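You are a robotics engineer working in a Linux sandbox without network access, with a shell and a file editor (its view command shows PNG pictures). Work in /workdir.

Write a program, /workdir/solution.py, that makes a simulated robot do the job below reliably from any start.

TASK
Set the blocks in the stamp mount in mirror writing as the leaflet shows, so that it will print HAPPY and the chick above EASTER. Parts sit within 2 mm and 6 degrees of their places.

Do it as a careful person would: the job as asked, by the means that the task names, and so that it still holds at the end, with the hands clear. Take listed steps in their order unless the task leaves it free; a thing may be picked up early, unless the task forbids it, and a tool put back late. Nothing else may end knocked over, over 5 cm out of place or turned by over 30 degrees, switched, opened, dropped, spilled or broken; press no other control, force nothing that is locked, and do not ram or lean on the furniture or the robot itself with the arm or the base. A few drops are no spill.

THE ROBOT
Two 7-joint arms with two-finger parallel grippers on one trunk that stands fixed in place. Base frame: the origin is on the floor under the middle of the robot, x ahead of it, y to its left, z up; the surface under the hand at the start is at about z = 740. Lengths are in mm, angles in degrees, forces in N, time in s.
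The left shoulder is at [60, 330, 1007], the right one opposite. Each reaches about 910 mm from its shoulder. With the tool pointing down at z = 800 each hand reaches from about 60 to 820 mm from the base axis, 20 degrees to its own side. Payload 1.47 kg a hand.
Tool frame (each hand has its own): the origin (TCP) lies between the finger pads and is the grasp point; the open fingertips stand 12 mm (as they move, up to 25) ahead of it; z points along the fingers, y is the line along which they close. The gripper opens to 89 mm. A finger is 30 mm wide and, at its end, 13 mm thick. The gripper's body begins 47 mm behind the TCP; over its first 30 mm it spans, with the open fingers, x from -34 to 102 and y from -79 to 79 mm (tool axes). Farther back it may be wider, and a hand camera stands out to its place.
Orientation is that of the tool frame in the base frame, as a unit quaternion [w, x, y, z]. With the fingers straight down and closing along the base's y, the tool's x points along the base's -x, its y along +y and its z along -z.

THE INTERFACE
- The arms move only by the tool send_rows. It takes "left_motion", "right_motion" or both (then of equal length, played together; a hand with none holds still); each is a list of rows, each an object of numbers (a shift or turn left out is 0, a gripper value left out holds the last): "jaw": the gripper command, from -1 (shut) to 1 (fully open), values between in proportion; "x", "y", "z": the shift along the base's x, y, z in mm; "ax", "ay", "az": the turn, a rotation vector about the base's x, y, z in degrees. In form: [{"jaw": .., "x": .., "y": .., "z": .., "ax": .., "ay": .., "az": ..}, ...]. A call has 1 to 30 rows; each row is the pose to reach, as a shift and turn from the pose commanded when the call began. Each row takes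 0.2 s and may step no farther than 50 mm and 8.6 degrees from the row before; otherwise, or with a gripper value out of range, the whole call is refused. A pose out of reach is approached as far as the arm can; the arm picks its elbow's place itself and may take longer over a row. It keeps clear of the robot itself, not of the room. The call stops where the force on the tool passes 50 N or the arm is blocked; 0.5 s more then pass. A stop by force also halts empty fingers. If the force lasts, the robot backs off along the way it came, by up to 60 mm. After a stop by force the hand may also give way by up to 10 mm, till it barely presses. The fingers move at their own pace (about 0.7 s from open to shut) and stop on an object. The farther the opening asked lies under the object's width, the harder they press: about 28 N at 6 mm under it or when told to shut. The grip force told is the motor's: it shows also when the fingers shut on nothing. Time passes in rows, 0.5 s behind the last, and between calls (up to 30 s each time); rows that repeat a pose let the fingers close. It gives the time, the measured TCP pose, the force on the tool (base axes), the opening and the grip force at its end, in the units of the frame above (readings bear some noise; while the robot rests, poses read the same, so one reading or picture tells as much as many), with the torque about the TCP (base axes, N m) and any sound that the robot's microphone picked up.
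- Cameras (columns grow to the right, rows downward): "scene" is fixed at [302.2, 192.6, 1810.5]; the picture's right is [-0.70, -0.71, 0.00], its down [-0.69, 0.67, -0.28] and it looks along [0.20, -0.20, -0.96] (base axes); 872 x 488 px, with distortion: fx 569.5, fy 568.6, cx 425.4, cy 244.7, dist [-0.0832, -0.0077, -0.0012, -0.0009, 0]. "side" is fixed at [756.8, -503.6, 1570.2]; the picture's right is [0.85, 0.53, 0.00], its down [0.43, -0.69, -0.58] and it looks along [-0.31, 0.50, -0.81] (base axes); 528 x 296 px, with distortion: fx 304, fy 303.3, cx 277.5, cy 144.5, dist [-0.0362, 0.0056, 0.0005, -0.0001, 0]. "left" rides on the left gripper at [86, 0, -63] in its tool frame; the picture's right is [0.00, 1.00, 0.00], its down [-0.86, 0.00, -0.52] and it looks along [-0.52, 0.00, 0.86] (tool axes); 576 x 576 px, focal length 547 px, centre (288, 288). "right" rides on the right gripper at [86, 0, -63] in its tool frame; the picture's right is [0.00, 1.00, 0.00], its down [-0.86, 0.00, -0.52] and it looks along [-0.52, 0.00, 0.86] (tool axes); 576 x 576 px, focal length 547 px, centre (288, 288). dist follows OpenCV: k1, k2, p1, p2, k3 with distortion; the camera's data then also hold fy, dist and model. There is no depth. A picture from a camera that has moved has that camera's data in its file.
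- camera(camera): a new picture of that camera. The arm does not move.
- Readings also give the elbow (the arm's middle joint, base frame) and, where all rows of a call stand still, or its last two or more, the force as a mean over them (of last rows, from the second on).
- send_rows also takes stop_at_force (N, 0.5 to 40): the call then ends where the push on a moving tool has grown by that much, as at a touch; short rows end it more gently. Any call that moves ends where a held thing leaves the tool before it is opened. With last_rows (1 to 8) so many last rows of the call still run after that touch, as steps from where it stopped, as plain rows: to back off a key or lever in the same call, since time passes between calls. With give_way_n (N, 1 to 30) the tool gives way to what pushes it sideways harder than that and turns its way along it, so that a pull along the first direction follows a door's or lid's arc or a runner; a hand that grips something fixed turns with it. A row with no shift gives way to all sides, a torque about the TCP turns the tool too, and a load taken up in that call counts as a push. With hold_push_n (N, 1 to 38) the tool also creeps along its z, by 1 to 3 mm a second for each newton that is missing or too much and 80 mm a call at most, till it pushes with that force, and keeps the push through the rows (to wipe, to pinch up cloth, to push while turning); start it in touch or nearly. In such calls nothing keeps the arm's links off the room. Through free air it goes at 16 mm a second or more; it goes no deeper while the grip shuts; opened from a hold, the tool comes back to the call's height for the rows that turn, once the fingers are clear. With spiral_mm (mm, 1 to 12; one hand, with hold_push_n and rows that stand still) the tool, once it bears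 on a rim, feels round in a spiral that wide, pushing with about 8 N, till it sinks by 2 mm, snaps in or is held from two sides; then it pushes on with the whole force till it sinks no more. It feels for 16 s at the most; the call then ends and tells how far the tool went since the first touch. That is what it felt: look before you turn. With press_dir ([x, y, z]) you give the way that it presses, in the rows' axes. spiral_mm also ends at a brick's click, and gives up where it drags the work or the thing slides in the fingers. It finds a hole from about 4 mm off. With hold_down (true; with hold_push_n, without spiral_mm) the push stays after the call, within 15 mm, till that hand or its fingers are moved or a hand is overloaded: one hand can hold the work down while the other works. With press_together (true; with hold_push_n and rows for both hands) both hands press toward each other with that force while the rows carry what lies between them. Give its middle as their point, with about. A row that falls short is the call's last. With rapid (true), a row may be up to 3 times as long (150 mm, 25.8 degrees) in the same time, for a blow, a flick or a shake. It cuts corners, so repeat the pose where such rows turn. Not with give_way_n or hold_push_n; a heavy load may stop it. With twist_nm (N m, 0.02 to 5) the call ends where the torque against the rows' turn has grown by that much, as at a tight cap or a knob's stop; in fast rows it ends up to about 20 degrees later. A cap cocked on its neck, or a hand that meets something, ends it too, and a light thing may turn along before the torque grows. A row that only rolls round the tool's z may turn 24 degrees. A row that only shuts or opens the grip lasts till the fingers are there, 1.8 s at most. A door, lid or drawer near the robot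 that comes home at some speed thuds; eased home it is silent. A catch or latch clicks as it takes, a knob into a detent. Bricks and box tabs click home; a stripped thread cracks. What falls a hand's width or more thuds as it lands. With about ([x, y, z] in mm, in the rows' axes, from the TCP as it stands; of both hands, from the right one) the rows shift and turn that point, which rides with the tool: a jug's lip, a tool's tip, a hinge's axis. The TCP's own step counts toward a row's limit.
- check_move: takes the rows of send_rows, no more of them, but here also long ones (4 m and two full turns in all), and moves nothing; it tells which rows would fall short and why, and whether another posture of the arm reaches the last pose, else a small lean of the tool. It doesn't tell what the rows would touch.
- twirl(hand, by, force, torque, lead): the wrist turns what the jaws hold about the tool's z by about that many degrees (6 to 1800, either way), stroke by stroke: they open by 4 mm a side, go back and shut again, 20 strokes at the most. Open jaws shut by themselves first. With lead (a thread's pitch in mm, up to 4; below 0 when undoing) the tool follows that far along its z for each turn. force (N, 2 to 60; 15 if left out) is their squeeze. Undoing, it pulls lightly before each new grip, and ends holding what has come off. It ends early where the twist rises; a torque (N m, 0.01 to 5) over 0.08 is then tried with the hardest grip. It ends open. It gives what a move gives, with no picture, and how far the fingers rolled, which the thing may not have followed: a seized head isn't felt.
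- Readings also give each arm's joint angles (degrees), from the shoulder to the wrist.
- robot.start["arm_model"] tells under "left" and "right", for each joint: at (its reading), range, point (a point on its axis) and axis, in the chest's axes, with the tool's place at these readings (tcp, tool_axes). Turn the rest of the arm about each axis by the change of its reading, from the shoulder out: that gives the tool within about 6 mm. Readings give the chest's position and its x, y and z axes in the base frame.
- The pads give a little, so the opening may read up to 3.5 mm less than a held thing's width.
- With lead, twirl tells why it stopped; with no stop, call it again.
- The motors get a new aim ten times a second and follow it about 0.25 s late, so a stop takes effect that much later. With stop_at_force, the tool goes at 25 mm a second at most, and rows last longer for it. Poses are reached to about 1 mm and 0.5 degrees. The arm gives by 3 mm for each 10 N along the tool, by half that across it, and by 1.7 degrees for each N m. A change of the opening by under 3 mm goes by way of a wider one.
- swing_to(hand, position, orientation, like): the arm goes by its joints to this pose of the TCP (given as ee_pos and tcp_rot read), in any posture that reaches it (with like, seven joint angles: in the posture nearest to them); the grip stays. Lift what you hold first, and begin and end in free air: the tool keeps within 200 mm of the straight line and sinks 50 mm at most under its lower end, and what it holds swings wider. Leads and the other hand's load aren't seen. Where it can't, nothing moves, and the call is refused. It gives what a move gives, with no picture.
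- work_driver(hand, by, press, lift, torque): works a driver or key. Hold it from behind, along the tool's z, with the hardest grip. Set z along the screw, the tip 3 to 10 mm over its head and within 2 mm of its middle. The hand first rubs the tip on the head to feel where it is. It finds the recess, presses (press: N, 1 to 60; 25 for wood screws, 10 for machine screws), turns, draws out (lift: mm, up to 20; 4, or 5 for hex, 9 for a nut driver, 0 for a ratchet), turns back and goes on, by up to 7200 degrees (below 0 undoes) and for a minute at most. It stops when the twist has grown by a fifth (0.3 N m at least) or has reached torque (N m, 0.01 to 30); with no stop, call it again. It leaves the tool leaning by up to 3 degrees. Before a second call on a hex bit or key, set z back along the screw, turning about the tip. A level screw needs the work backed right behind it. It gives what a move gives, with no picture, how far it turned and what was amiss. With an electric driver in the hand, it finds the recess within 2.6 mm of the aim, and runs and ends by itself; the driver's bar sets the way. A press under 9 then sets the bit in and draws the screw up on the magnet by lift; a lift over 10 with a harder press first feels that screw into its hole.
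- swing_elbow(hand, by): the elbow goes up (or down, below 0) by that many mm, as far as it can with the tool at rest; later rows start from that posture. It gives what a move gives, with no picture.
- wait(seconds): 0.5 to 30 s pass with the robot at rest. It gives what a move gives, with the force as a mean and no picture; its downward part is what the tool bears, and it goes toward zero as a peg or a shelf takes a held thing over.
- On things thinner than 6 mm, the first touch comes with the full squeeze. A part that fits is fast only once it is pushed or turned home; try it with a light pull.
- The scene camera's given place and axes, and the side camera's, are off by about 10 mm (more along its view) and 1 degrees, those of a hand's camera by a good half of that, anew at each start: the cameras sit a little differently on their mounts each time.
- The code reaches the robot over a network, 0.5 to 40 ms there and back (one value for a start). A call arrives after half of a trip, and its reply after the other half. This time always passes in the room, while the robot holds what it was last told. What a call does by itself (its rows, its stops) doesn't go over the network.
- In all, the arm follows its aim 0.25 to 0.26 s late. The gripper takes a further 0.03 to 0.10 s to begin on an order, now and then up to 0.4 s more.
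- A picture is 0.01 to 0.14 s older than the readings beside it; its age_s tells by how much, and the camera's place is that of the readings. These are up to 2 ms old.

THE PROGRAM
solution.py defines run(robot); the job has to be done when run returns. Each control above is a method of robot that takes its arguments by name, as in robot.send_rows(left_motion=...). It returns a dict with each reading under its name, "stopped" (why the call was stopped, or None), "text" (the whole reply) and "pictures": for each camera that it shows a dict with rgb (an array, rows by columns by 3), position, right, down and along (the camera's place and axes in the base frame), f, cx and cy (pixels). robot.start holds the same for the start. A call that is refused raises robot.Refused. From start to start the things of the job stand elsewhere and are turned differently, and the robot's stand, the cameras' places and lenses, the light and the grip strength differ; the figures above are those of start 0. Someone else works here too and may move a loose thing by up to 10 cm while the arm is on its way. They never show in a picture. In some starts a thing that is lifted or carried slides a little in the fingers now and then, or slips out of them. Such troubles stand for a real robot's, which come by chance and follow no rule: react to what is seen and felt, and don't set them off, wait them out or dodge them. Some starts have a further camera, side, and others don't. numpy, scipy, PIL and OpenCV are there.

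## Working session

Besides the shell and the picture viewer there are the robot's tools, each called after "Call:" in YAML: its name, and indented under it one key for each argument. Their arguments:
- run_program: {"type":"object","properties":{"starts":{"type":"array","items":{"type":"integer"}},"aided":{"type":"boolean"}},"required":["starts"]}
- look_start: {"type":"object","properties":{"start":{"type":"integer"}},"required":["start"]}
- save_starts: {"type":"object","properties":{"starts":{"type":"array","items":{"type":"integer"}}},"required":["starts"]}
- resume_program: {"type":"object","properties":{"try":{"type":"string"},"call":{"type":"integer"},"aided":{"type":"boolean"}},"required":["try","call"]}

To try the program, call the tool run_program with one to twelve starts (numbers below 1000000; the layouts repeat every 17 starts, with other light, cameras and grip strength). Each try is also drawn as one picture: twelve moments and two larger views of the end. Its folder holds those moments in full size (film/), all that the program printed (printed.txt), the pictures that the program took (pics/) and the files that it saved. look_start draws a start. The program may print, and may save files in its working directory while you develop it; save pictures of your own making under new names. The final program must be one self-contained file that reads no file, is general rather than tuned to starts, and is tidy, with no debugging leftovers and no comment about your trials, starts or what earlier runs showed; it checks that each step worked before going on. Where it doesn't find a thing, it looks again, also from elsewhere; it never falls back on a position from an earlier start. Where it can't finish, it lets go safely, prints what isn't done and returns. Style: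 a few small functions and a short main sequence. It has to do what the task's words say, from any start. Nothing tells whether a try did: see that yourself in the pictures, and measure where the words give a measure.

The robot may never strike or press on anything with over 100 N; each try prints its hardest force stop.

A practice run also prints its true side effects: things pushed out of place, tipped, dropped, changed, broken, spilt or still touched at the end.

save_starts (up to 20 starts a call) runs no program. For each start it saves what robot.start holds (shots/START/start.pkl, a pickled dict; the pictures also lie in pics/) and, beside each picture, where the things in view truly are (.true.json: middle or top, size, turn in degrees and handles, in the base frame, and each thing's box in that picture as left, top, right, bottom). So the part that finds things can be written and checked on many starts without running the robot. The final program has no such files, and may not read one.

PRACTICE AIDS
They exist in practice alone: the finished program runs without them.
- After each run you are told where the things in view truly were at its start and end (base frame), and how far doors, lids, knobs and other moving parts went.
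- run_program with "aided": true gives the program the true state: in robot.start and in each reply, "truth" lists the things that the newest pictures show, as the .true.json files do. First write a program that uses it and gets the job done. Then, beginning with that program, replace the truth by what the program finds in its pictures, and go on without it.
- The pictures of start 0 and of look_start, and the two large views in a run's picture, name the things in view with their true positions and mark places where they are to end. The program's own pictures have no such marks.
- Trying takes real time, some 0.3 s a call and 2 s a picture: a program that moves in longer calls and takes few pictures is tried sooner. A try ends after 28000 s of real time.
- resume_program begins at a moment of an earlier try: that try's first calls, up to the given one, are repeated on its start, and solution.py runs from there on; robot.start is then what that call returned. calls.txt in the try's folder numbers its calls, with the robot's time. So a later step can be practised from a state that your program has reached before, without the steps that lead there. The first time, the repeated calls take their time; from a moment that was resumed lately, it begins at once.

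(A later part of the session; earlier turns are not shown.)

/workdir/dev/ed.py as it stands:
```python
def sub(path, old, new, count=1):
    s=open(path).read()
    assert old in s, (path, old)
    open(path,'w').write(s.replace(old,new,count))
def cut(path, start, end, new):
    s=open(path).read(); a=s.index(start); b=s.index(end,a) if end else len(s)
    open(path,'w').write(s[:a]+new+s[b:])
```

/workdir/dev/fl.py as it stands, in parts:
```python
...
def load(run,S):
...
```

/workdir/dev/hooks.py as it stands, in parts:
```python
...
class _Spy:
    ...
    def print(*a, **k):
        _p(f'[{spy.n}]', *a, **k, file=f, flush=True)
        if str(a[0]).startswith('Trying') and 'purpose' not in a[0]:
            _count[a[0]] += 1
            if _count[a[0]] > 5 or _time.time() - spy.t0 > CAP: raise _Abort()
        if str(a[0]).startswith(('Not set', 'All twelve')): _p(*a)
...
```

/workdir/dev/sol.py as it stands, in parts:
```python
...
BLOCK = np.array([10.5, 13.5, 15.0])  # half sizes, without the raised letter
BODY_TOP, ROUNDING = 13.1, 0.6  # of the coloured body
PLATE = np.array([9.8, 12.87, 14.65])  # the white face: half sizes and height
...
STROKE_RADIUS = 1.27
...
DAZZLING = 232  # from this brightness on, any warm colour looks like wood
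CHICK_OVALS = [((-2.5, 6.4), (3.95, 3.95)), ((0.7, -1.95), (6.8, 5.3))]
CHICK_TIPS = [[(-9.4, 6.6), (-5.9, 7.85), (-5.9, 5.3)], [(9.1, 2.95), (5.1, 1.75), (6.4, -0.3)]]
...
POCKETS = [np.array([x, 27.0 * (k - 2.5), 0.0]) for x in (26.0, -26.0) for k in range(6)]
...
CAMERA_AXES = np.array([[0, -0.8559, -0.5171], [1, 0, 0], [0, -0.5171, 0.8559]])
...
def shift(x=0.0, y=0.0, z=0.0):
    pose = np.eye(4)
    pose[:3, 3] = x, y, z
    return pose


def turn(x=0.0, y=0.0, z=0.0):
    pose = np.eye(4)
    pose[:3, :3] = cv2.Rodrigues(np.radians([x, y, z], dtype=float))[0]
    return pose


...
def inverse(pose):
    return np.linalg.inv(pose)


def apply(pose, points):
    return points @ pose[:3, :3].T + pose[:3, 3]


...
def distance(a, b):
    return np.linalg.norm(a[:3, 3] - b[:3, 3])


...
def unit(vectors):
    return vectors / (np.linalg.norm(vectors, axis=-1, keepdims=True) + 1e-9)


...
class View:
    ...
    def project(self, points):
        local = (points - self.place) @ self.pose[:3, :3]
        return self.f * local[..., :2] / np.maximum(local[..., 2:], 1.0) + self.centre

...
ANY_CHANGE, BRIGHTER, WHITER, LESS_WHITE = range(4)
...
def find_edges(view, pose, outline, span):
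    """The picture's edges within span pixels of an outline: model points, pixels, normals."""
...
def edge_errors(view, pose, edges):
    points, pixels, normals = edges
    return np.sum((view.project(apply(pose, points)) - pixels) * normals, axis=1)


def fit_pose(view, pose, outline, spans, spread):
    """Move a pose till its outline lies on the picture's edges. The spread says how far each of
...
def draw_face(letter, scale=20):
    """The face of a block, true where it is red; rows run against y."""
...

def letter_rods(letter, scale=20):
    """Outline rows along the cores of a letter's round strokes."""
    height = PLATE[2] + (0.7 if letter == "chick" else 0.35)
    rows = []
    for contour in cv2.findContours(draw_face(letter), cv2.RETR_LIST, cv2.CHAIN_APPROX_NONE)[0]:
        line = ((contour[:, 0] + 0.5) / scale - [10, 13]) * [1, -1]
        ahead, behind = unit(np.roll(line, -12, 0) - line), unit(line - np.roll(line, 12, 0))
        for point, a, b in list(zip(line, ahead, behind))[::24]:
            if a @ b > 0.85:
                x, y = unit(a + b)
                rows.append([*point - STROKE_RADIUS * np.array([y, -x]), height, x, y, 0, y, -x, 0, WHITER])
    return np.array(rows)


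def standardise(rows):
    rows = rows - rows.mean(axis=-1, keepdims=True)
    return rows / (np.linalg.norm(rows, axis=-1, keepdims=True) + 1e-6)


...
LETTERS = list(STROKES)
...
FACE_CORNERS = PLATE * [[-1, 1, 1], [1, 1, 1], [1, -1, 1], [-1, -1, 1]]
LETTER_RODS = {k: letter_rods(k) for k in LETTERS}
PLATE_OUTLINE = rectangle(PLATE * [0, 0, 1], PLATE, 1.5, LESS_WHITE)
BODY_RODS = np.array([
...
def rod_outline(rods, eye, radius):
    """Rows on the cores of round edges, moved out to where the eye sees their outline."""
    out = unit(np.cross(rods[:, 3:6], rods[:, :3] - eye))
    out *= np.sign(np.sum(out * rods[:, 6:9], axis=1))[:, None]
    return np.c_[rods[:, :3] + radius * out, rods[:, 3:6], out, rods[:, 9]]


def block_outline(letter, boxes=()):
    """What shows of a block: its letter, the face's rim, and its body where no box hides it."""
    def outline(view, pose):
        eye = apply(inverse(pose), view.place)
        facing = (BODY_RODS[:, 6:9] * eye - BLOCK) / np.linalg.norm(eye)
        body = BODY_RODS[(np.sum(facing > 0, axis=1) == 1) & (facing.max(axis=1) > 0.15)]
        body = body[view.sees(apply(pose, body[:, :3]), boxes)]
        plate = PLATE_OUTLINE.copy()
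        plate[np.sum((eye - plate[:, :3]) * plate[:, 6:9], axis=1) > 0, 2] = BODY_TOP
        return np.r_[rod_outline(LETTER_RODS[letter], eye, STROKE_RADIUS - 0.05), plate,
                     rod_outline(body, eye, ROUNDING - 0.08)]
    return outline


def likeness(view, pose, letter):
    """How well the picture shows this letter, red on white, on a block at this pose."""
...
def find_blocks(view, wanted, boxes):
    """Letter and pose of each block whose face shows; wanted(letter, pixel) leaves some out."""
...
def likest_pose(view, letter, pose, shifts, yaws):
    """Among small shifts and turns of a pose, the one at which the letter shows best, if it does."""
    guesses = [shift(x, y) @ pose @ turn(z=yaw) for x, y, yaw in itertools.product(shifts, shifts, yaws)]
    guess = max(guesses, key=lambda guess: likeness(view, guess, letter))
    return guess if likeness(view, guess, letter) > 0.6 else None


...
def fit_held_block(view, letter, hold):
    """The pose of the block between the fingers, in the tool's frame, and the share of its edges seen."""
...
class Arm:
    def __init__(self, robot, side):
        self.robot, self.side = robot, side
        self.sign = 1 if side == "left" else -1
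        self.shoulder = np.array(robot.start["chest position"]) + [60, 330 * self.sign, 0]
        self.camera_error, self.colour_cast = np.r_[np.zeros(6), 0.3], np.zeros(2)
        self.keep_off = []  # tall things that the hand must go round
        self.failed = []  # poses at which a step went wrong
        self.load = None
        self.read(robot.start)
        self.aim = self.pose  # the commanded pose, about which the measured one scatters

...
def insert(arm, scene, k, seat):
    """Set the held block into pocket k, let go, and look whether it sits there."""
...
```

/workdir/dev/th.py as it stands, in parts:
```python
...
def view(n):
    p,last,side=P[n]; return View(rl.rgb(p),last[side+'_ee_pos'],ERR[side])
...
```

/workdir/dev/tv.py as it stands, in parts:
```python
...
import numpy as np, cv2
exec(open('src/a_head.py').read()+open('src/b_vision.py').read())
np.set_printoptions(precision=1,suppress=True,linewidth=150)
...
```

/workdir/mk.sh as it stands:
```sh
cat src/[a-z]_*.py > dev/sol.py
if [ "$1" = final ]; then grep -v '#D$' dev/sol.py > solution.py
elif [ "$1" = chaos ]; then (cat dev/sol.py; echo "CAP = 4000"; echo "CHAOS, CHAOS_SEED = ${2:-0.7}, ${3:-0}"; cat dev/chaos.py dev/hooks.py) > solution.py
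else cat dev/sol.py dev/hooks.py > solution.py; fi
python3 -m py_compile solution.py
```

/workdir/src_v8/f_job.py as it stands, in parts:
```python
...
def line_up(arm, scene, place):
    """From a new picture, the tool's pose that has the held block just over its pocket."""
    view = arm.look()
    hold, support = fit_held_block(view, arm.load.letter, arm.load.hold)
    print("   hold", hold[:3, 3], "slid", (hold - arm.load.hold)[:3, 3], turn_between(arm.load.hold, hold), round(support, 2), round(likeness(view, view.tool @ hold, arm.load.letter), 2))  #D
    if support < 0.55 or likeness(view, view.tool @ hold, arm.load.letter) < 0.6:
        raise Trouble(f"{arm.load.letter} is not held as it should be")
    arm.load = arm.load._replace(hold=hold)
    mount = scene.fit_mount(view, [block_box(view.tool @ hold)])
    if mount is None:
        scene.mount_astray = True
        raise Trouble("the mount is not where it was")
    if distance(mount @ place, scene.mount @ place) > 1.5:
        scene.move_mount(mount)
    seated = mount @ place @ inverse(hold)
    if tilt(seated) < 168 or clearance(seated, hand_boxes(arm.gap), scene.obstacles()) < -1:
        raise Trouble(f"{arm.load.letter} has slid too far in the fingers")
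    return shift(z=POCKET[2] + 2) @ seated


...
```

```bash
cd /workdir && cat > dev/t_ch2.py <<'EOF'
import sys,io,contextlib,pickle,importlib; sys.path.insert(0,'dev'); import fl, numpy as np, cv2
S=importlib.import_module(sys.argv[1])
tiles=[]
for run,n in (('runs/025_start999999',209),('runs/025_start8642',199),('runs/024_start42',187)):
    F,get,m,cast=fl.load(run,S); v=get(n,21)
    hold=S.inverse(v.tool)@S.shift(*v.tool[:2,3],v.tool[2,3]-28.3)@S.turn(z=-90); hold[1,3]=0
    with contextlib.redirect_stdout(io.StringIO()): h,su=S.fit_held_block(v,'chick',hold)
    p=v.tool@h; rows=S.block_outline('chick')(v,p); e=S.find_edges(v,p,rows,3); err=S.edge_errors(v,p,e)
    c=v.project(S.apply(p,np.array([0,0,10.]))); o=np.round(c-[85,85]).astype(int); K=3
    im=cv2.resize(255*(v.rgb[o[1]:o[1]+170,o[0]:o[0]+170]/255)**0.6,None,fx=K,fy=K,interpolation=cv2.INTER_CUBIC).clip(0,255).astype(np.uint8)[...,::-1].copy()
    for q in v.project(S.apply(p,rows[:,:3])): cv2.circle(im,tuple(np.round((q-o+.5)*K-.5).astype(int)),1,(255,255,0),-1)
    for q,r in zip(v.project(S.apply(p,e[0])),err):
        if abs(r)<1: cv2.circle(im,tuple(np.round((q-o+.5)*K-.5).astype(int)),2,(0,255,0),-1)
    tiles.append(im)
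cv2.imwrite('v/a.png',np.hstack(tiles))
EOF
python3 dev/t_ch2.py sol
```

```text
(no output)
```

View /workdir/v/a.png

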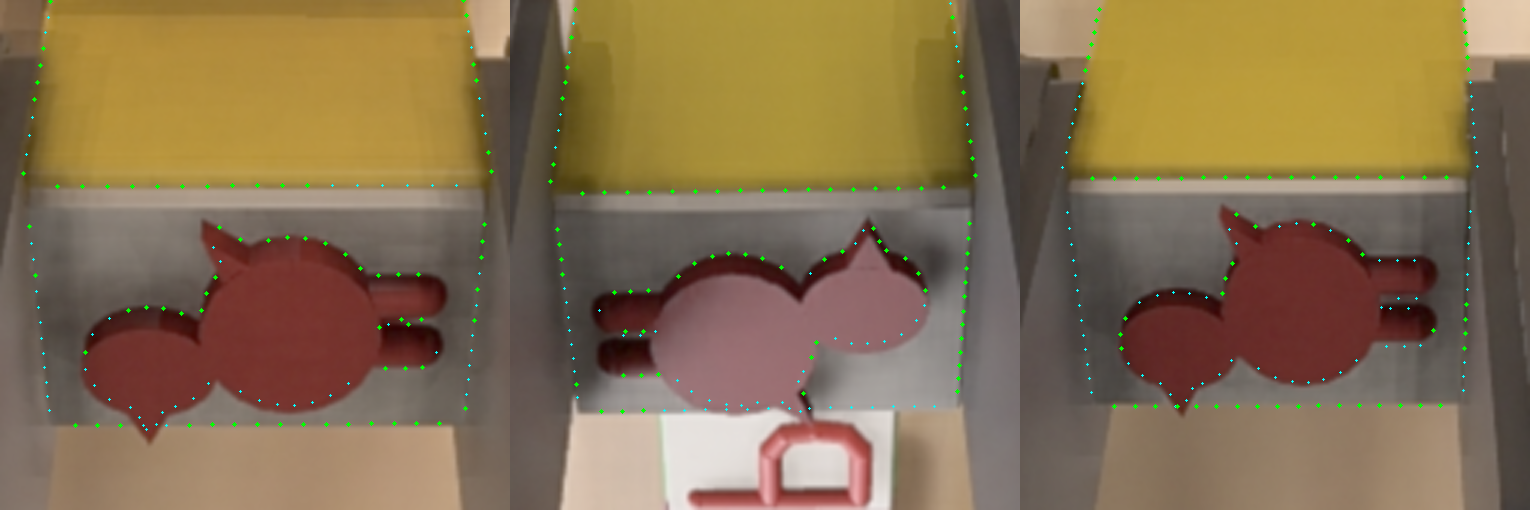

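```bash
cd /workdir && cp dev/sol.py dev/old8.py && python3 - <<'EOF'
import sys; sys.path.insert(0,'dev')
from ed import sub,cut
cut('src/b_vision.py','def letter_rods(','def standardise(','''def letter_rim(letter, inset, height, scale=20):
    """Outline rows that run round a letter, so far inside its edge."""
    rows = []
    for contour in cv2.findContours(draw_face(letter), cv2.RETR_LIST, cv2.CHAIN_APPROX_NONE)[0]:
        line = ((contour[:, 0] + 0.5) / scale - [10, 13]) * [1, -1]
        ahead, behind = unit(np.roll(line, -12, 0) - line), unit(line - np.roll(line, 12, 0))
        for point, a, b in list(zip(line, ahead, behind))[::24]:
            if a @ b > 0.85:
                x, y = unit(a + b)
                rows.append([*point - inset * np.array([y, -x]), height, x, y, 0, y, -x, 0, WHITER])
    return np.array(rows)


''')
sub('src/b_vision.py','''LETTER_RODS = {k: letter_rods(k) for k in LETTERS}
''','''LETTER_RODS = {k: letter_rim(k, STROKE_RADIUS, BLOCK[2]) for k in LETTERS}
CHICK_OUTLINE = letter_rim("chick", 0, CHICK_TOP)
''')
sub('src/b_vision.py','''def block_outline(letter, boxes=()):''','''def wall_outline(rows, eye, foot):
    """Rows on the tops of upright walls, moved down to the foot of those that face the eye."""
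    rows = rows.copy()
    rows[np.sum((eye - rows[:, :3]) * rows[:, 6:9], axis=1) > 0, 2] = foot
    return rows


def block_outline(letter, boxes=()):''')
sub('src/b_vision.py','''        plate = PLATE_OUTLINE.copy()
        plate[np.sum((eye - plate[:, :3]) * plate[:, 6:9], axis=1) > 0, 2] = BODY_TOP
        return np.r_[rod_outline(LETTER_RODS[letter], eye, STROKE_RADIUS - 0.05), plate,
                     rod_outline(body, eye, ROUNDING - 0.08)]
''','''        relief = (wall_outline(CHICK_OUTLINE, eye, PLATE[2]) if letter == "chick"
                  else rod_outline(LETTER_RODS[letter], eye, STROKE_RADIUS - 0.05))
        return np.r_[relief, wall_outline(PLATE_OUTLINE, eye, BODY_TOP), rod_outline(body, eye, ROUNDING - 0.08)]
''')
sub('src/a_head.py','''CHICK_OVALS =''','''CHICK_TOP = 16.3  # unlike the letters, it has a flat top and upright sides
CHICK_OVALS =''')
EOF
sh mk.sh; cp dev/final_024.py solution.py
cat > dev/ch_collect.py <<'EOF'
"""Collect pictures of the chick: in the hand, hovering over it, and seated."""
import sys,io,contextlib,pickle,glob; sys.path.insert(0,'dev'); import old8 as S, fl, numpy as np
out=[]
for run in sys.argv[2:]:
    F,get,m,cast=fl.load(run,S); seat=S.apply(m,S.POCKETS[5]); first=None
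    for n in list(F)[19:]:
        p=fl.json.load(open(F[n][:-4]+'.json'))
        axes=np.array([p[k] for k in ('right','down','along')]).T@S.CAMERA_AXES.T; tcp=np.array(p['position'])-axes@S.CAMERA_AT
        if np.linalg.norm((tcp-seat)[:2])>14: continue
        v=get(n,21); hold=S.inverse(v.tool)@S.shift(*v.tool[:2,3],v.tool[2,3]-28.3)@S.turn(z=-90); hold[1,3]=0
        with contextlib.redirect_stdout(io.StringIO()): h,su=S.fit_held_block(v,'chick',hold)
        if su>0.4:
            hold[0,3]=np.round(h[0,3]/3)*3; out.append((run,n,'held',hold))
            if first is None: first=n; out.append((run,list(F)[list(F).index(n)-1],'hover',None))
        else: out.append((run,n,'seated',m))
pickle.dump(out,open(sys.argv[1],'wb'))
EOF
python3 dev/ch_collect.py dev/ch_a.pkl runs/024_* & python3 dev/ch_collect.py dev/ch_b.pkl runs/025_*; wait
cat > dev/t_ch3.py <<'EOF'
import sys,io,contextlib,pickle,importlib; sys.path.insert(0,'dev'); import fl, numpy as np
np.set_printoptions(precision=2,suppress=True,linewidth=200)
S=importlib.import_module(sys.argv[1])
C=pickle.load(open('dev/ch_a.pkl','rb'))+pickle.load(open('dev/ch_b.pkl','rb'))
V=[(run,n,kind,x,fl.load(run,S)[1](n,21)) for run,n,kind,x in C]
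def score():
    R={'held':[],'seated':[],'hover':[]}
    for run,n,kind,x,v in V:
        with contextlib.redirect_stdout(io.StringIO()) as o:
            if kind=='held':
                h,su=S.fit_held_block(v,'chick',x); R[kind].append([su,S.likeness(v,v.tool@h,'chick'),h[0,3]-x[0,3],h[2,3]])
            elif kind=='seated':
                seat=x@S.shift(*S.POCKETS[5])@S.shift(z=2)@S.turn(z=-90); g=S.likest_pose(v,'chick',seat,(-1.2,0,1.2),(0,))
                if g is not None: R[kind].append([S.fit_pose(v,g,S.block_outline('chick',[]),(3,2,1.5),[1,1,.1,.2,.2,1])[1]])
            else:
                for l,p in S.find_blocks(v,lambda l,p:l=='chick',[]):
                    if S.distance(p,v.pose)<220: R[kind].append([S.fit_pose(v,p,S.block_outline('chick',[]),(2,1.5),[20,20,20,.02,.02,10])[1],p[2,3]])
    for k,a in R.items(): print(' ',k,len(a),*[np.percentile(c,[0,10,50,90]) for c in np.array(a).T],flush=True)
if len(sys.argv)>2:
    for top in map(float,sys.argv[2:]):
        S.CHICK_OUTLINE=S.letter_rim('chick',0,top); print(top); score()
else: score()
EOF
python3 dev/t_ch3.py old8 > v/t1.txt 2>&1 & python3 dev/t_ch3.py sol 16.0 16.3 16.6 > v/t2.txt 2>&1; wait; cat v/t1.txt v/t2.txt
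```

```text
  held 62 [0.41 0.55 0.66 0.76] [0.   0.73 0.87 0.9 ] [-6.19 -1.06  0.07  1.25] [28.29 28.3  28.3  28.3 ]
  seated 22 [0.59 0.65 0.74 0.79]
  hover 24 [0.84 0.91 0.97 1.  ] [760.86 761.15 762.35 763.68]
16.0
  held 62 [0.41 0.64 0.75 0.83] [0.01 0.72 0.88 0.9 ] [-6.12 -1.16  0.04  1.16] [28.29 28.3  28.3  28.3 ]
  seated 22 [0.66 0.68 0.77 0.81]
  hover 24 [0.82 0.91 0.96 1.  ] [760.83 761.03 762.2  763.29]
16.3
  held 62 [0.43 0.7  0.77 0.84] [0.03 0.73 0.87 0.9 ] [-5.98 -1.08  0.06  1.09] [28.29 28.3  28.3  28.3 ]
  seated 22 [0.6  0.66 0.74 0.77]
  hover 24 [0.8  0.9  0.95 0.97] [760.54 760.87 762.12 763.3 ]
16.6
  held 62 [0.39 0.65 0.74 0.82] [0.04 0.73 0.87 0.9 ] [-5.97 -1.09 -0.09  0.98] [28.3  28.3  28.3  29.64]
  seated 22 [0.53 0.61 0.68 0.75]
  hover 24 [0.77 0.87 0.92 0.96] [760.43 760.83 762.12 763.39]
```

```bash
cd /workdir && cat > dev/t_ch4.py <<'EOF'
"""Mean offset of the chick's true edge from the model, row by row, for near and far walls."""
import sys,io,contextlib,pickle,importlib; sys.path.insert(0,'dev'); import fl, numpy as np, cv2
np.set_printoptions(precision=2,suppress=True,linewidth=200)
import sol as S
C=pickle.load(open('dev/ch_a.pkl','rb'))+pickle.load(open('dev/ch_b.pkl','rb'))
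rows=S.CHICK_OUTLINE; acc={}
for run,n,kind,x in C:
    v=fl.load(run,S)[1](n,21); ps=[]
    with contextlib.redirect_stdout(io.StringIO()):
        if kind=='held':
            h,su=S.fit_held_block(v,'chick',x); ps=[v.tool@h] if su>.6 else []
        else: ps=[p for l,p in S.find_blocks(v,lambda l,p:l=='chick',[]) if S.distance(p,v.pose)<220]
    for p in ps:
        p,_=S.fit_pose(v,p,S.block_outline('chick'),(2,1.5),[20,20,20,.02,.02,10])
        eye=S.apply(S.inverse(p),v.place); o=S.wall_outline(rows,eye,S.PLATE[2]); e=S.find_edges(v,p,o,4)
        err=-S.edge_errors(v,p,e)*S.distance(p,v.pose)/v.f
        for q,r in zip(e[0],err):
            i=np.argmin(np.linalg.norm(rows[:,:2]-q[:2],axis=1)); c=S.unit(eye-q)@rows[i,6:9]
            acc.setdefault(i,[]).append((c,r,kind=='held'))
for i in sorted(acc):
    a=np.array(acc[i]); f=lambda m:f'{np.median(a[m,1]):5.2f}({m.sum():2})' if m.sum()>3 else '    -    '
    print(i,rows[i,:2],rows[i,6:8],'far',f(a[:,0]<-.2),'side',f(abs(a[:,0])<.2),'near',f(a[:,0]>.2))
EOF
python3 dev/t_ch4.py
```

```text
0 [-2.88 10.32] [-0.12  0.99] far -0.05(10) side -0.08(96) near     -    
1 [-4.08  9.97] [-0.41  0.91] far -0.07(67) side -0.12(23) near -0.02(16)
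2 [-5.28  9.18] [-0.71  0.71] far -0.10(67) side     -     near -0.10(39)
3 [-6.08  7.97] [-0.74  0.68] far -0.02(67) side     -     near  0.00(39)
4 [-7.17  7.38] [-0.35  0.94] far -0.02(64) side -0.02(33) near  0.02( 9)
5 [-8.38  6.97] [-0.35  0.94] far -0.10(64) side -0.12(33) near -0.11( 9)
6 [-8.07  6.08] [-0.35 -0.94] far -0.03(34) side  0.00(38) near  0.03(34)
7 [-6.88  5.62] [-0.38 -0.92] far  0.01(42) side  0.05(27) near  0.09(37)
8 [-6.08  4.78] [-0.92 -0.38] far -0.04(67) side     -     near -0.04(39)
9 [-5.28  3.57] [-0.69 -0.72] far -0.06(67) side     -     near -0.04(39)
10 [-4.08  2.78] [-0.41 -0.91] far  0.01(56) side -0.01(13) near  0.01(37)
11 [-4.62  1.32] [-0.71  0.71] far -0.09(67) side     -     near -0.15(39)
12 [-5.53  0.12] [-0.88  0.48] far -0.08(67) side     -     near -0.14(39)
13 [-5.97 -1.07] [-0.98  0.2 ] far -0.07(67) side     -     near -0.14(39)
14 [-6.08 -2.28] [-1.   -0.08] far -0.04(67) side     -     near -0.14(39)
15 [-5.78 -3.48] [-0.92 -0.38] far -0.03(67) side     -     near -0.11(39)
16 [-5.08 -4.68] [-0.79 -0.62] far -0.05(67) side     -     near -0.15(39)
17 [-3.97 -5.73] [-0.59 -0.8 ] far -0.07(67) side     -     near -0.14(39)
18 [-2.62 -7.52] [-1.    0.04] far -0.64(67) side     -     near -0.12(39)
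19 [-2.62 -8.73] [-1. -0.] far -0.63(67) side     -     near -0.12(39)
20 [-2.53 -9.93] [-0.93 -0.37] far -0.61(67) side     -     near -0.06(39)
21 [ -1.53 -10.73] [-0.12 -0.99] far -0.35(12) side -0.18(94) near     -    
22 [-0.12 -9.02] [ 1.   -0.04] far -0.49(38) side     -     near -0.01(50)
23 [-0.12 -7.82] [ 1. -0.] far -0.48(37) side     -     near  0.01(44)
24 [ 0.47 -7.23] [ 0. -1.] far     -     side -0.03(104) near     -    
25 [ 1.78 -8.32] [-1. -0.] far -0.59(66) side     -     near -0.12(27)
26 [ 1.78 -9.52] [-0.99 -0.16] far -0.64(67) side     -     near -0.13(30)
27 [ 4.28 -9.43] [ 0.99 -0.12] far -0.51(39) side     -     near -0.00(67)
28 [ 4.28 -8.23] [ 1. -0.] far -0.50(39) side     -     near  0.00(67)
29 [ 4.22 -7.02] [1.   0.04] far -0.45(39) side     -     near  0.05(67)
30 [ 4.82 -6.12] [ 0.53 -0.85] far -0.03(39) side     -     near -0.04(64)
31 [ 5.97 -5.27] [ 0.69 -0.73] far -0.01(39) side     -     near -0.05(67)
32 [ 6.93 -4.07] [ 0.86 -0.5 ] far  0.00(39) side     -     near -0.04(67)
33 [ 7.43 -2.88] [ 0.97 -0.24] far -0.01(39) side     -     near -0.04(67)
34 [ 7.52 -1.68] [1.   0.08] far -0.00(38) side     -     near -0.02(67)
35 [ 7.27 -0.47] [0.94 0.35] far -0.04(39) side     -     near -0.04(67)
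36 [7.27 0.72] [ 0.84 -0.55] far -0.24(39) side     -     near -0.21(67)
37 [8.27 1.93] [ 0.77 -0.64] far -0.28(32) side     -     near -0.18(67)
38 [7.77 2.57] [-0.28  0.96] far  0.04(35) side -0.00(60) near  0.07(11)
39 [6.57 2.22] [-0.28  0.96] far  0.08(34) side  0.01(61) near  0.44(11)
40 [4.18 2.62] [0.42 0.91] far -0.08(39) side -0.19(16) near -0.15(51)
41 [2.97 3.07] [0.28 0.96] far -0.10(24) side -0.19(74) near -0.17( 8)
42 [1.78 3.32] [0.12 0.99] far     -     side -0.22(106) near     -    
43 [0.88 4.22] [ 0.84 -0.55] far  0.01(39) side     -     near -0.03(67)
44 [1.38 5.42] [ 0.97 -0.24] far  0.01(39) side     -     near -0.01(67)
45 [1.47 6.62] [1.   0.08] far  0.00(39) side     -     near  0.00(67)
46 [1.18 7.83] [0.92 0.38] far -0.01(39) side     -     near -0.01(67)
47 [0.47 9.03] [0.76 0.65] far -0.04(39) side     -     near -0.08(67)
48 [-0.72  9.93] [0.41 0.91] far -0.07(39) side -0.12(32) near -0.04(35)
49 [-1.93 10.28] [0.16 0.99] far -0.02(13) side -0.05(93) near     -    
```

```bash
cd /workdir && python3 - <<'EOF'
import sys; sys.path.insert(0,'dev')
from ed import sub,cut
sub('src/b_vision.py','''LETTER_RODS = {k: letter_rim(k, STROKE_RADIUS, BLOCK[2]) for k in LETTERS}
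CHICK_OUTLINE = letter_rim("chick", 0, CHICK_TOP)
''','''LETTER_RODS = {k: letter_rim(k, STROKE_RADIUS, BLOCK[2]) for k in LETTERS if k != "chick"}
CHICK_OUTLINE = np.array([row for row in letter_rim("chick", 0.05, CHICK_TOP) if row[1] > -7])  # without legs
''')
sub('src/f_job.py','''    if support < 0.55 or likeness(view, view.tool @ hold, arm.load.letter) < 0.6:
''','''    if support + likeness(view, view.tool @ hold, arm.load.letter) < 1.15:
        arm.failed.append(arm.pose)
''')
EOF
sh mk.sh; cp dev/final_024.py solution.py; python3 dev/t_ch3.py sol; python3 dev/t_ch.py runs/025_start999999 runs/025_start8642 runs/024_start42; ls dev/*.py | tr '\n' ' '
```

```text
  held 62 [0.44 0.71 0.8  0.88] [0.04 0.73 0.87 0.9 ] [-5.95 -1.09  0.08  1.19] [28.29 28.3  28.3  28.3 ]
  seated 22 [0.64 0.69 0.77 0.8 ]
  hover 24 [0.86 0.93 0.99 1.  ] [760.67 760.98 762.14 763.33]
999999 206 left [ 3.4  1.5 73.2] -270 [-0.2  0.4 28.3] support 0.8 like 0.85 white 0.41
999999 209 left [ 0.9  1.7 43.7] -270 [-0.3  0.4 28.3] support 0.66 like 0.85 white 0.41
999999 227 left [ 1.9  1.6 74. ] -270 [ 0.7  0.5 28.3] support 0.8 like 0.88 white 0.42
999999 230 left [ 0.3  2.7 45.4] 90 [ 0.1  0.6 32.1] support 0.66 like 0.87 white 0.42
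999999 248 left [-0.1  5.3 73.7] -270 [ 2.4  0.5 28.3] support 0.78 like 0.88 white 0.4
999999 251 left [ 0.2  3.1 46.2] -270 [ 2.5  0.5 28.3] support 0.73 like 0.88 white 0.43
999999 269 left [ 0.3  2.9 73.9] 90 [ 1.5  0.6 28.3] support 0.77 like 0.87 white 0.41
999999 272 left [ 0.   3.1 45. ] -270 [ 1.5  0.5 28.3] support 0.69 like 0.87 white 0.41
999999 290 left [ 1.2  3.9 75.2] 90 [ 1.4  0.5 28.3] support 0.79 like 0.86 white 0.41
999999 307 left [ 1.9  3.5 72.7] 90 [ 1.9  0.4 28.3] support 0.82 like 0.88 white 0.4
999999 310 left [ 0.4  3.1 45.7] 89 [ 1.9  0.5 28.3] support 0.72 like 0.89 white 0.4
999999 317 left [ 0.7  3.7 74.7] 89 [-2.5  0.3 28.3] support 0.12 like 0.0 white 0.0
rt8642 199 left [-0.9  4.4 73.4] -90 [-5.6 -0.9 28.3] support 0.76 like 0.57 white 0.43
rt8642 216 left [ 0.   3.3 73.3] -90 [-5.4 -0.8 28.3] support 0.77 like 0.59 white 0.41
rt8642 219 left [ 0.5  3.7 43.8] -90 [-5.4 -0.8 28.3] support 0.8 like 0.59 white 0.41
rt8642 227 left [-0.9  3.6 72.7] -90 [-10.   -0.3  35. ] support 0.26 like 0.0 white 0.47
tart42 187 left [-2.1  2.4 75.9] 90 [ 3.1 -0.2 28.3] support 0.86 like 0.89 white 0.45
tart42 190 left [-0.3  2.6 44.7] 90 [ 3.  -0.3 28.3] support 0.76 like 0.89 white 0.45
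tart42 207 left [-0.4  5.5 74.6] 90 [ 3.9 -0.2 28.3] support 0.86 like 0.89 white 0.45
tart42 210 left [-0.4  3.9 44.9] 89 [ 0.2 -0.3 32.2] support 0.68 like 0.84 white 0.39
tart42 217 left [ 0.9  2.6 74.8] 90 [-2.8 -0.3 28.3] support 0.13 like 0.0 white 0.0
dev/base.py dev/cal.py dev/cal2.py dev/ch_collect.py dev/chaos.py dev/chk.py dev/col.py dev/dims.py dev/dims2.py dev/e1.py dev/e2.py dev/e3.py dev/e4.py dev/e5.py dev/e6.py dev/e7.py dev/e8.py dev/ed.py dev/ends.py dev/evlib.py dev/exp_cal.py dev/exp_move.py dev/final_020.py dev/final_024.py dev/fit1.py dev/fit2.py dev/fit3.py dev/fitgeo.py dev/fl.py dev/geo.py dev/glyphview.py dev/hooks.py dev/judge.py dev/m2.py dev/mkev.py dev/mont.py dev/old8.py dev/rl.py dev/show.py dev/sol.py dev/sol_011.py dev/sol_019.py dev/sum.py dev/t20.py dev/t26.py dev/t26b.py dev/t26c.py dev/t28.py dev/t28b.py dev/t28c.py dev/t28d.py dev/t49.py dev/t_c.py dev/t_ch.py dev/t_ch2.py dev/t_ch3.py dev/t_ch4.py dev/t_ev.py dev/t_ev2.py dev/t_fT.py dev/t_gl.py dev/t_gl2.py dev/t_gl3.py dev/t_hs.py dev/t_m.py dev/t_mv.py dev/t_obs.py dev/t_rest.py dev/t_room.py dev/t_room2.py dev/t_spot.py dev/t_ss.py dev/t_white.py dev/t_wood.py dev/tc.py dev/th.py dev/th2.py dev/th3.py dev/th4.py dev/tl.py dev/trail.py dev/tv.py dev/x1.py dev/x2.py dev/x3.py 
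```

```bash
cd /workdir && sh mk.sh final && cp -r src src_v9 && cp solution.py dev/final_026.py && awk 'length>120' solution.py | wc -l; grep -nE "truth|open\(|pickle|VERBOSE|#D" solution.py; diff dev/final_024.py solution.py
```

```text
0
46a47
> CHICK_TOP = 16.3  # unlike the letters, it has a flat top and upright sides
274,276c275,276
< def letter_rods(letter, scale=20):
<     """Outline rows along the cores of a letter's round strokes."""
<     height = PLATE[2] + (0.7 if letter == "chick" else 0.35)
---
> def letter_rim(letter, inset, height, scale=20):
>     """Outline rows that run round a letter, so far inside its edge."""
284c284
<                 rows.append([*point - STROKE_RADIUS * np.array([y, -x]), height, x, y, 0, y, -x, 0, WHITER])
---
>                 rows.append([*point - inset * np.array([y, -x]), height, x, y, 0, y, -x, 0, WHITER])
303c303,304
< LETTER_RODS = {k: letter_rods(k) for k in LETTERS}
---
> LETTER_RODS = {k: letter_rim(k, STROKE_RADIUS, BLOCK[2]) for k in LETTERS if k != "chick"}
> CHICK_OUTLINE = np.array([row for row in letter_rim("chick", 0.05, CHICK_TOP) if row[1] > -7])  # without legs
318a320,326
> def wall_outline(rows, eye, foot):
>     """Rows on the tops of upright walls, moved down to the foot of those that face the eye."""
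>     rows = rows.copy()
>     rows[np.sum((eye - rows[:, :3]) * rows[:, 6:9], axis=1) > 0, 2] = foot
>     return rows
> 
> 
326,329c334,336
<         plate = PLATE_OUTLINE.copy()
<         plate[np.sum((eye - plate[:, :3]) * plate[:, 6:9], axis=1) > 0, 2] = BODY_TOP
<         return np.r_[rod_outline(LETTER_RODS[letter], eye, STROKE_RADIUS - 0.05), plate,
<                      rod_outline(body, eye, ROUNDING - 0.08)]
---
>         relief = (wall_outline(CHICK_OUTLINE, eye, PLATE[2]) if letter == "chick"
>                   else rod_outline(LETTER_RODS[letter], eye, STROKE_RADIUS - 0.05))
>         return np.r_[relief, wall_outline(PLATE_OUTLINE, eye, BODY_TOP), rod_outline(body, eye, ROUNDING - 0.08)]
1509c1516,1517
<     if support < 0.55 or likeness(view, view.tool @ hold, arm.load.letter) < 0.6:
---
>     if support + likeness(view, view.tool @ hold, arm.load.letter) < 1.15:
>         arm.failed.append(arm.pose)
```

Call:
run_program:
  starts: [999999,8642,42]

```text
start 999999: the program ran to its end; ended at 501 s after 361 calls; force stops 0; side effects: none; picture: runs/026_start999999/film.png
truly, at the start (base frame, mm): letter block middle [437.0, -292.0, 764.0], turned 86.0 degrees; letter block middle [582.0, 325.0, 764.0], turned -98.0 degrees; letter block middle [381.0, -255.0, 764.0], turned -36.0 degrees; letter block middle [464.0, 374.0, 764.0], turned 136.0 degrees; letter block middle [497.0, -172.0, 764.0], turned -37.0 degrees; chick picture block middle [693.0, 73.0, 764.0], turned -60.0 degrees; letter block middle [532.0, -301.0, 764.0], turned -144.0 degrees; letter block middle [382.0, 169.0, 764.0], turned -165.0 degrees; letter block middle [386.0, -88.0, 764.0], turned -178.0 degrees; letter block middle [470.0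, 176.0, 764.0], turned -170.0 degrees; letter block middle [481.0, -109.0, 764.0], turned -164.0 degrees; letter block middle [560.0, -143.0, 764.0], turned -59.0 degrees; stamp mount middle [500.0, 25.0, 767.0], turned -90.0 degrees; stamp parts board middle [530.0, 25.0, 748.0], turned -90.0 degrees
truly, at the end (base frame, mm): letter block middle [527.0, -42.0, 789.0], turned 90.0 degrees; letter block middle [527.0, -16.0, 789.0], turned -90.0 degrees; letter block middle [527.0, 38.0, 789.0], turned -91.0 degrees; letter block middle [527.0, 11.0, 789.0], turned -90.0 degrees; letter block middle [527.0, 66.0, 789.0], turned -90.0 degrees; chick picture block middle [527.0, 93.0, 789.0], turned -90.0 degrees; letter block middle [475.0, -42.0, 789.0], turned -90.0 degrees; letter block middle [475.0, -15.0, 789.0], turned -91.0 degrees; letter block middle [475.0, 12.0, 789.0], turned 90.0 degrees; letter block middle [475.0, 39.0, 789.0], turned -90.0 degrees; letter block middle [475.0, 66.0, 789.0], turned -90.0 degrees; letter block middle [475.0, 93.0, 789.0], turned -90.0 degrees; blue t-shirt middle [460.0, -688.0, 763.0]
Trying again, as H slipped out of the fingers.
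All twelve blocks are set.

start 8642: the program ran to its end; ended at 521 s after 365 calls; force stops 0; side effects: none; picture: runs/026_start8642/film.png
truly, at the start (base frame, mm): letter block middle [536.0, -151.0, 764.0], turned 37.0 degrees; letter block middle [534.0, 263.0, 764.0], turned 91.0 degrees; letter block middle [532.0, -247.0, 764.0], turned -134.0 degrees; letter block middle [242.0, 110.0, 756.0], turned 168.0 degrees; letter block middle [383.0, -200.0, 764.0], turned -62.0 degrees; chick picture block middle [349.0, 77.0, 764.0], turned 23.0 degrees; letter block middle [564.0, -29.0, 764.0], turned -92.0 degrees; letter block middle [274.0, 57.0, 764.0], turned -138.0 degrees; letter block middle [244.0, -78.0, 759.0], turned 106.0 degrees; letter block middle [543.0, 43.0, 764.0], turned 4.0 degrees; letter block middle [592.0, -170.0, 764.0], turned -1.0 degrees; letter block middle [276.0, -178.0, 764.0], turned -175.0 degrees; stamp mount middle [400.0, -75.0, 767.0], turned -90.0 degrees; stamp parts board middle [430.0, -75.0, 748.0], turned -90.0 degrees; stamp leaflet middle [744.0, -116.0, 873.0], turned -93.0 degrees
truly, at the end (base frame, mm): letter block middle [428.0, -141.0, 789.0], turned 90.0 degrees; letter block middle [427.0, -115.0, 789.0], turned -89.0 degrees; letter block middle [428.0, -87.0, 789.0], turned -90.0 degrees; letter block middle [427.0, -60.0, 789.0], turned -90.0 degrees; letter block middle [427.0, -33.0, 789.0], turned -89.0 degrees; chick picture block middle [426.0, -6.0, 789.0], turned -90.0 degrees; letter block middle [376.0, -142.0, 789.0], turned -89.0 degrees; letter block middle [375.0, -115.0, 789.0], turned -89.0 degrees; letter block middle [375.0, -88.0, 789.0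], turned -89.0 degrees; letter block middle [375.0, -61.0, 789.0], turned -90.0 degrees; letter block middle [375.0, -34.0, 789.0], turned -90.0 degrees; letter block middle [375.0, -7.0, 789.0], turned -90.0 degrees; blue t-shirt middle [361.0, -788.0, 763.0]; stamp mount middle [400.0, -74.0, 767.0], turned -90.0 degrees
All twelve blocks are set.

start 42: the program ran to its end; ended at 508 s after 369 calls; force stops 0; side effects: none; picture: runs/026_start42/film.png
truly, at the start (base frame, mm): letter block middle [437.0, -292.0, 764.0], turned 86.0 degrees; letter block middle [582.0, 325.0, 764.0], turned -98.0 degrees; letter block middle [381.0, -255.0, 764.0], turned -36.0 degrees; letter block middle [464.0, 374.0, 764.0], turned 136.0 degrees; letter block middle [497.0, -172.0, 764.0], turned -37.0 degrees; chick picture block middle [693.0, 73.0, 764.0], turned -60.0 degrees; letter block middle [532.0, -301.0, 764.0], turned -144.0 degrees; letter block middle [382.0, 169.0, 764.0], turned -165.0 degrees; letter block middle [386.0, -88.0, 764.0], turned -178.0 degrees; letter block middle [470.0, 176.0, 764.0], turned -170.0 degrees; letter block middle [481.0, -109.0, 764.0], turned -164.0 degrees; letter block middle [560.0, -143.0, 764.0], turned -59.0 degrees; stamp mount middle [500.0, 25.0, 767.0], turned -90.0 degrees; stamp parts board middle [530.0, 25.0, 748.0], turned -90.0 degrees
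truly, at the end (base frame, mm): letter block middle [527.0, -42.0, 789.0], turned 89.0 degrees; letter block middle [527.0, -15.0, 789.0], turned -90.0 degrees; letter block middle [527.0, 39.0, 789.0], turned -91.0 degrees; letter block middle [527.0, 12.0, 789.0], turned -90.0 degrees; letter block middle [527.0, 66.0, 789.0], turned -90.0 degrees; chick picture block middle [527.0, 93.0, 789.0], turned -90.0 degrees; letter block middle [475.0, -41.0, 789.0], turned -90.0 degrees; letter block middle [475.0, -14.0, 789.0], turned -90.0 degrees; letter block middle [475.0, 13.0, 789.0], turned 90.0 degrees; letter block middle [475.0, 40.0, 789.0], turned -90.0 degrees; letter block middle [476.0, 66.0, 789.0], turned -90.0 degrees; letter block middle [476.0, 94.0, 789.0], turned -90.0 degrees; blue t-shirt middle [461.0, -688.0, 763.0]
Trying again, as A is not between the fingers.
All twelve blocks are set.
```

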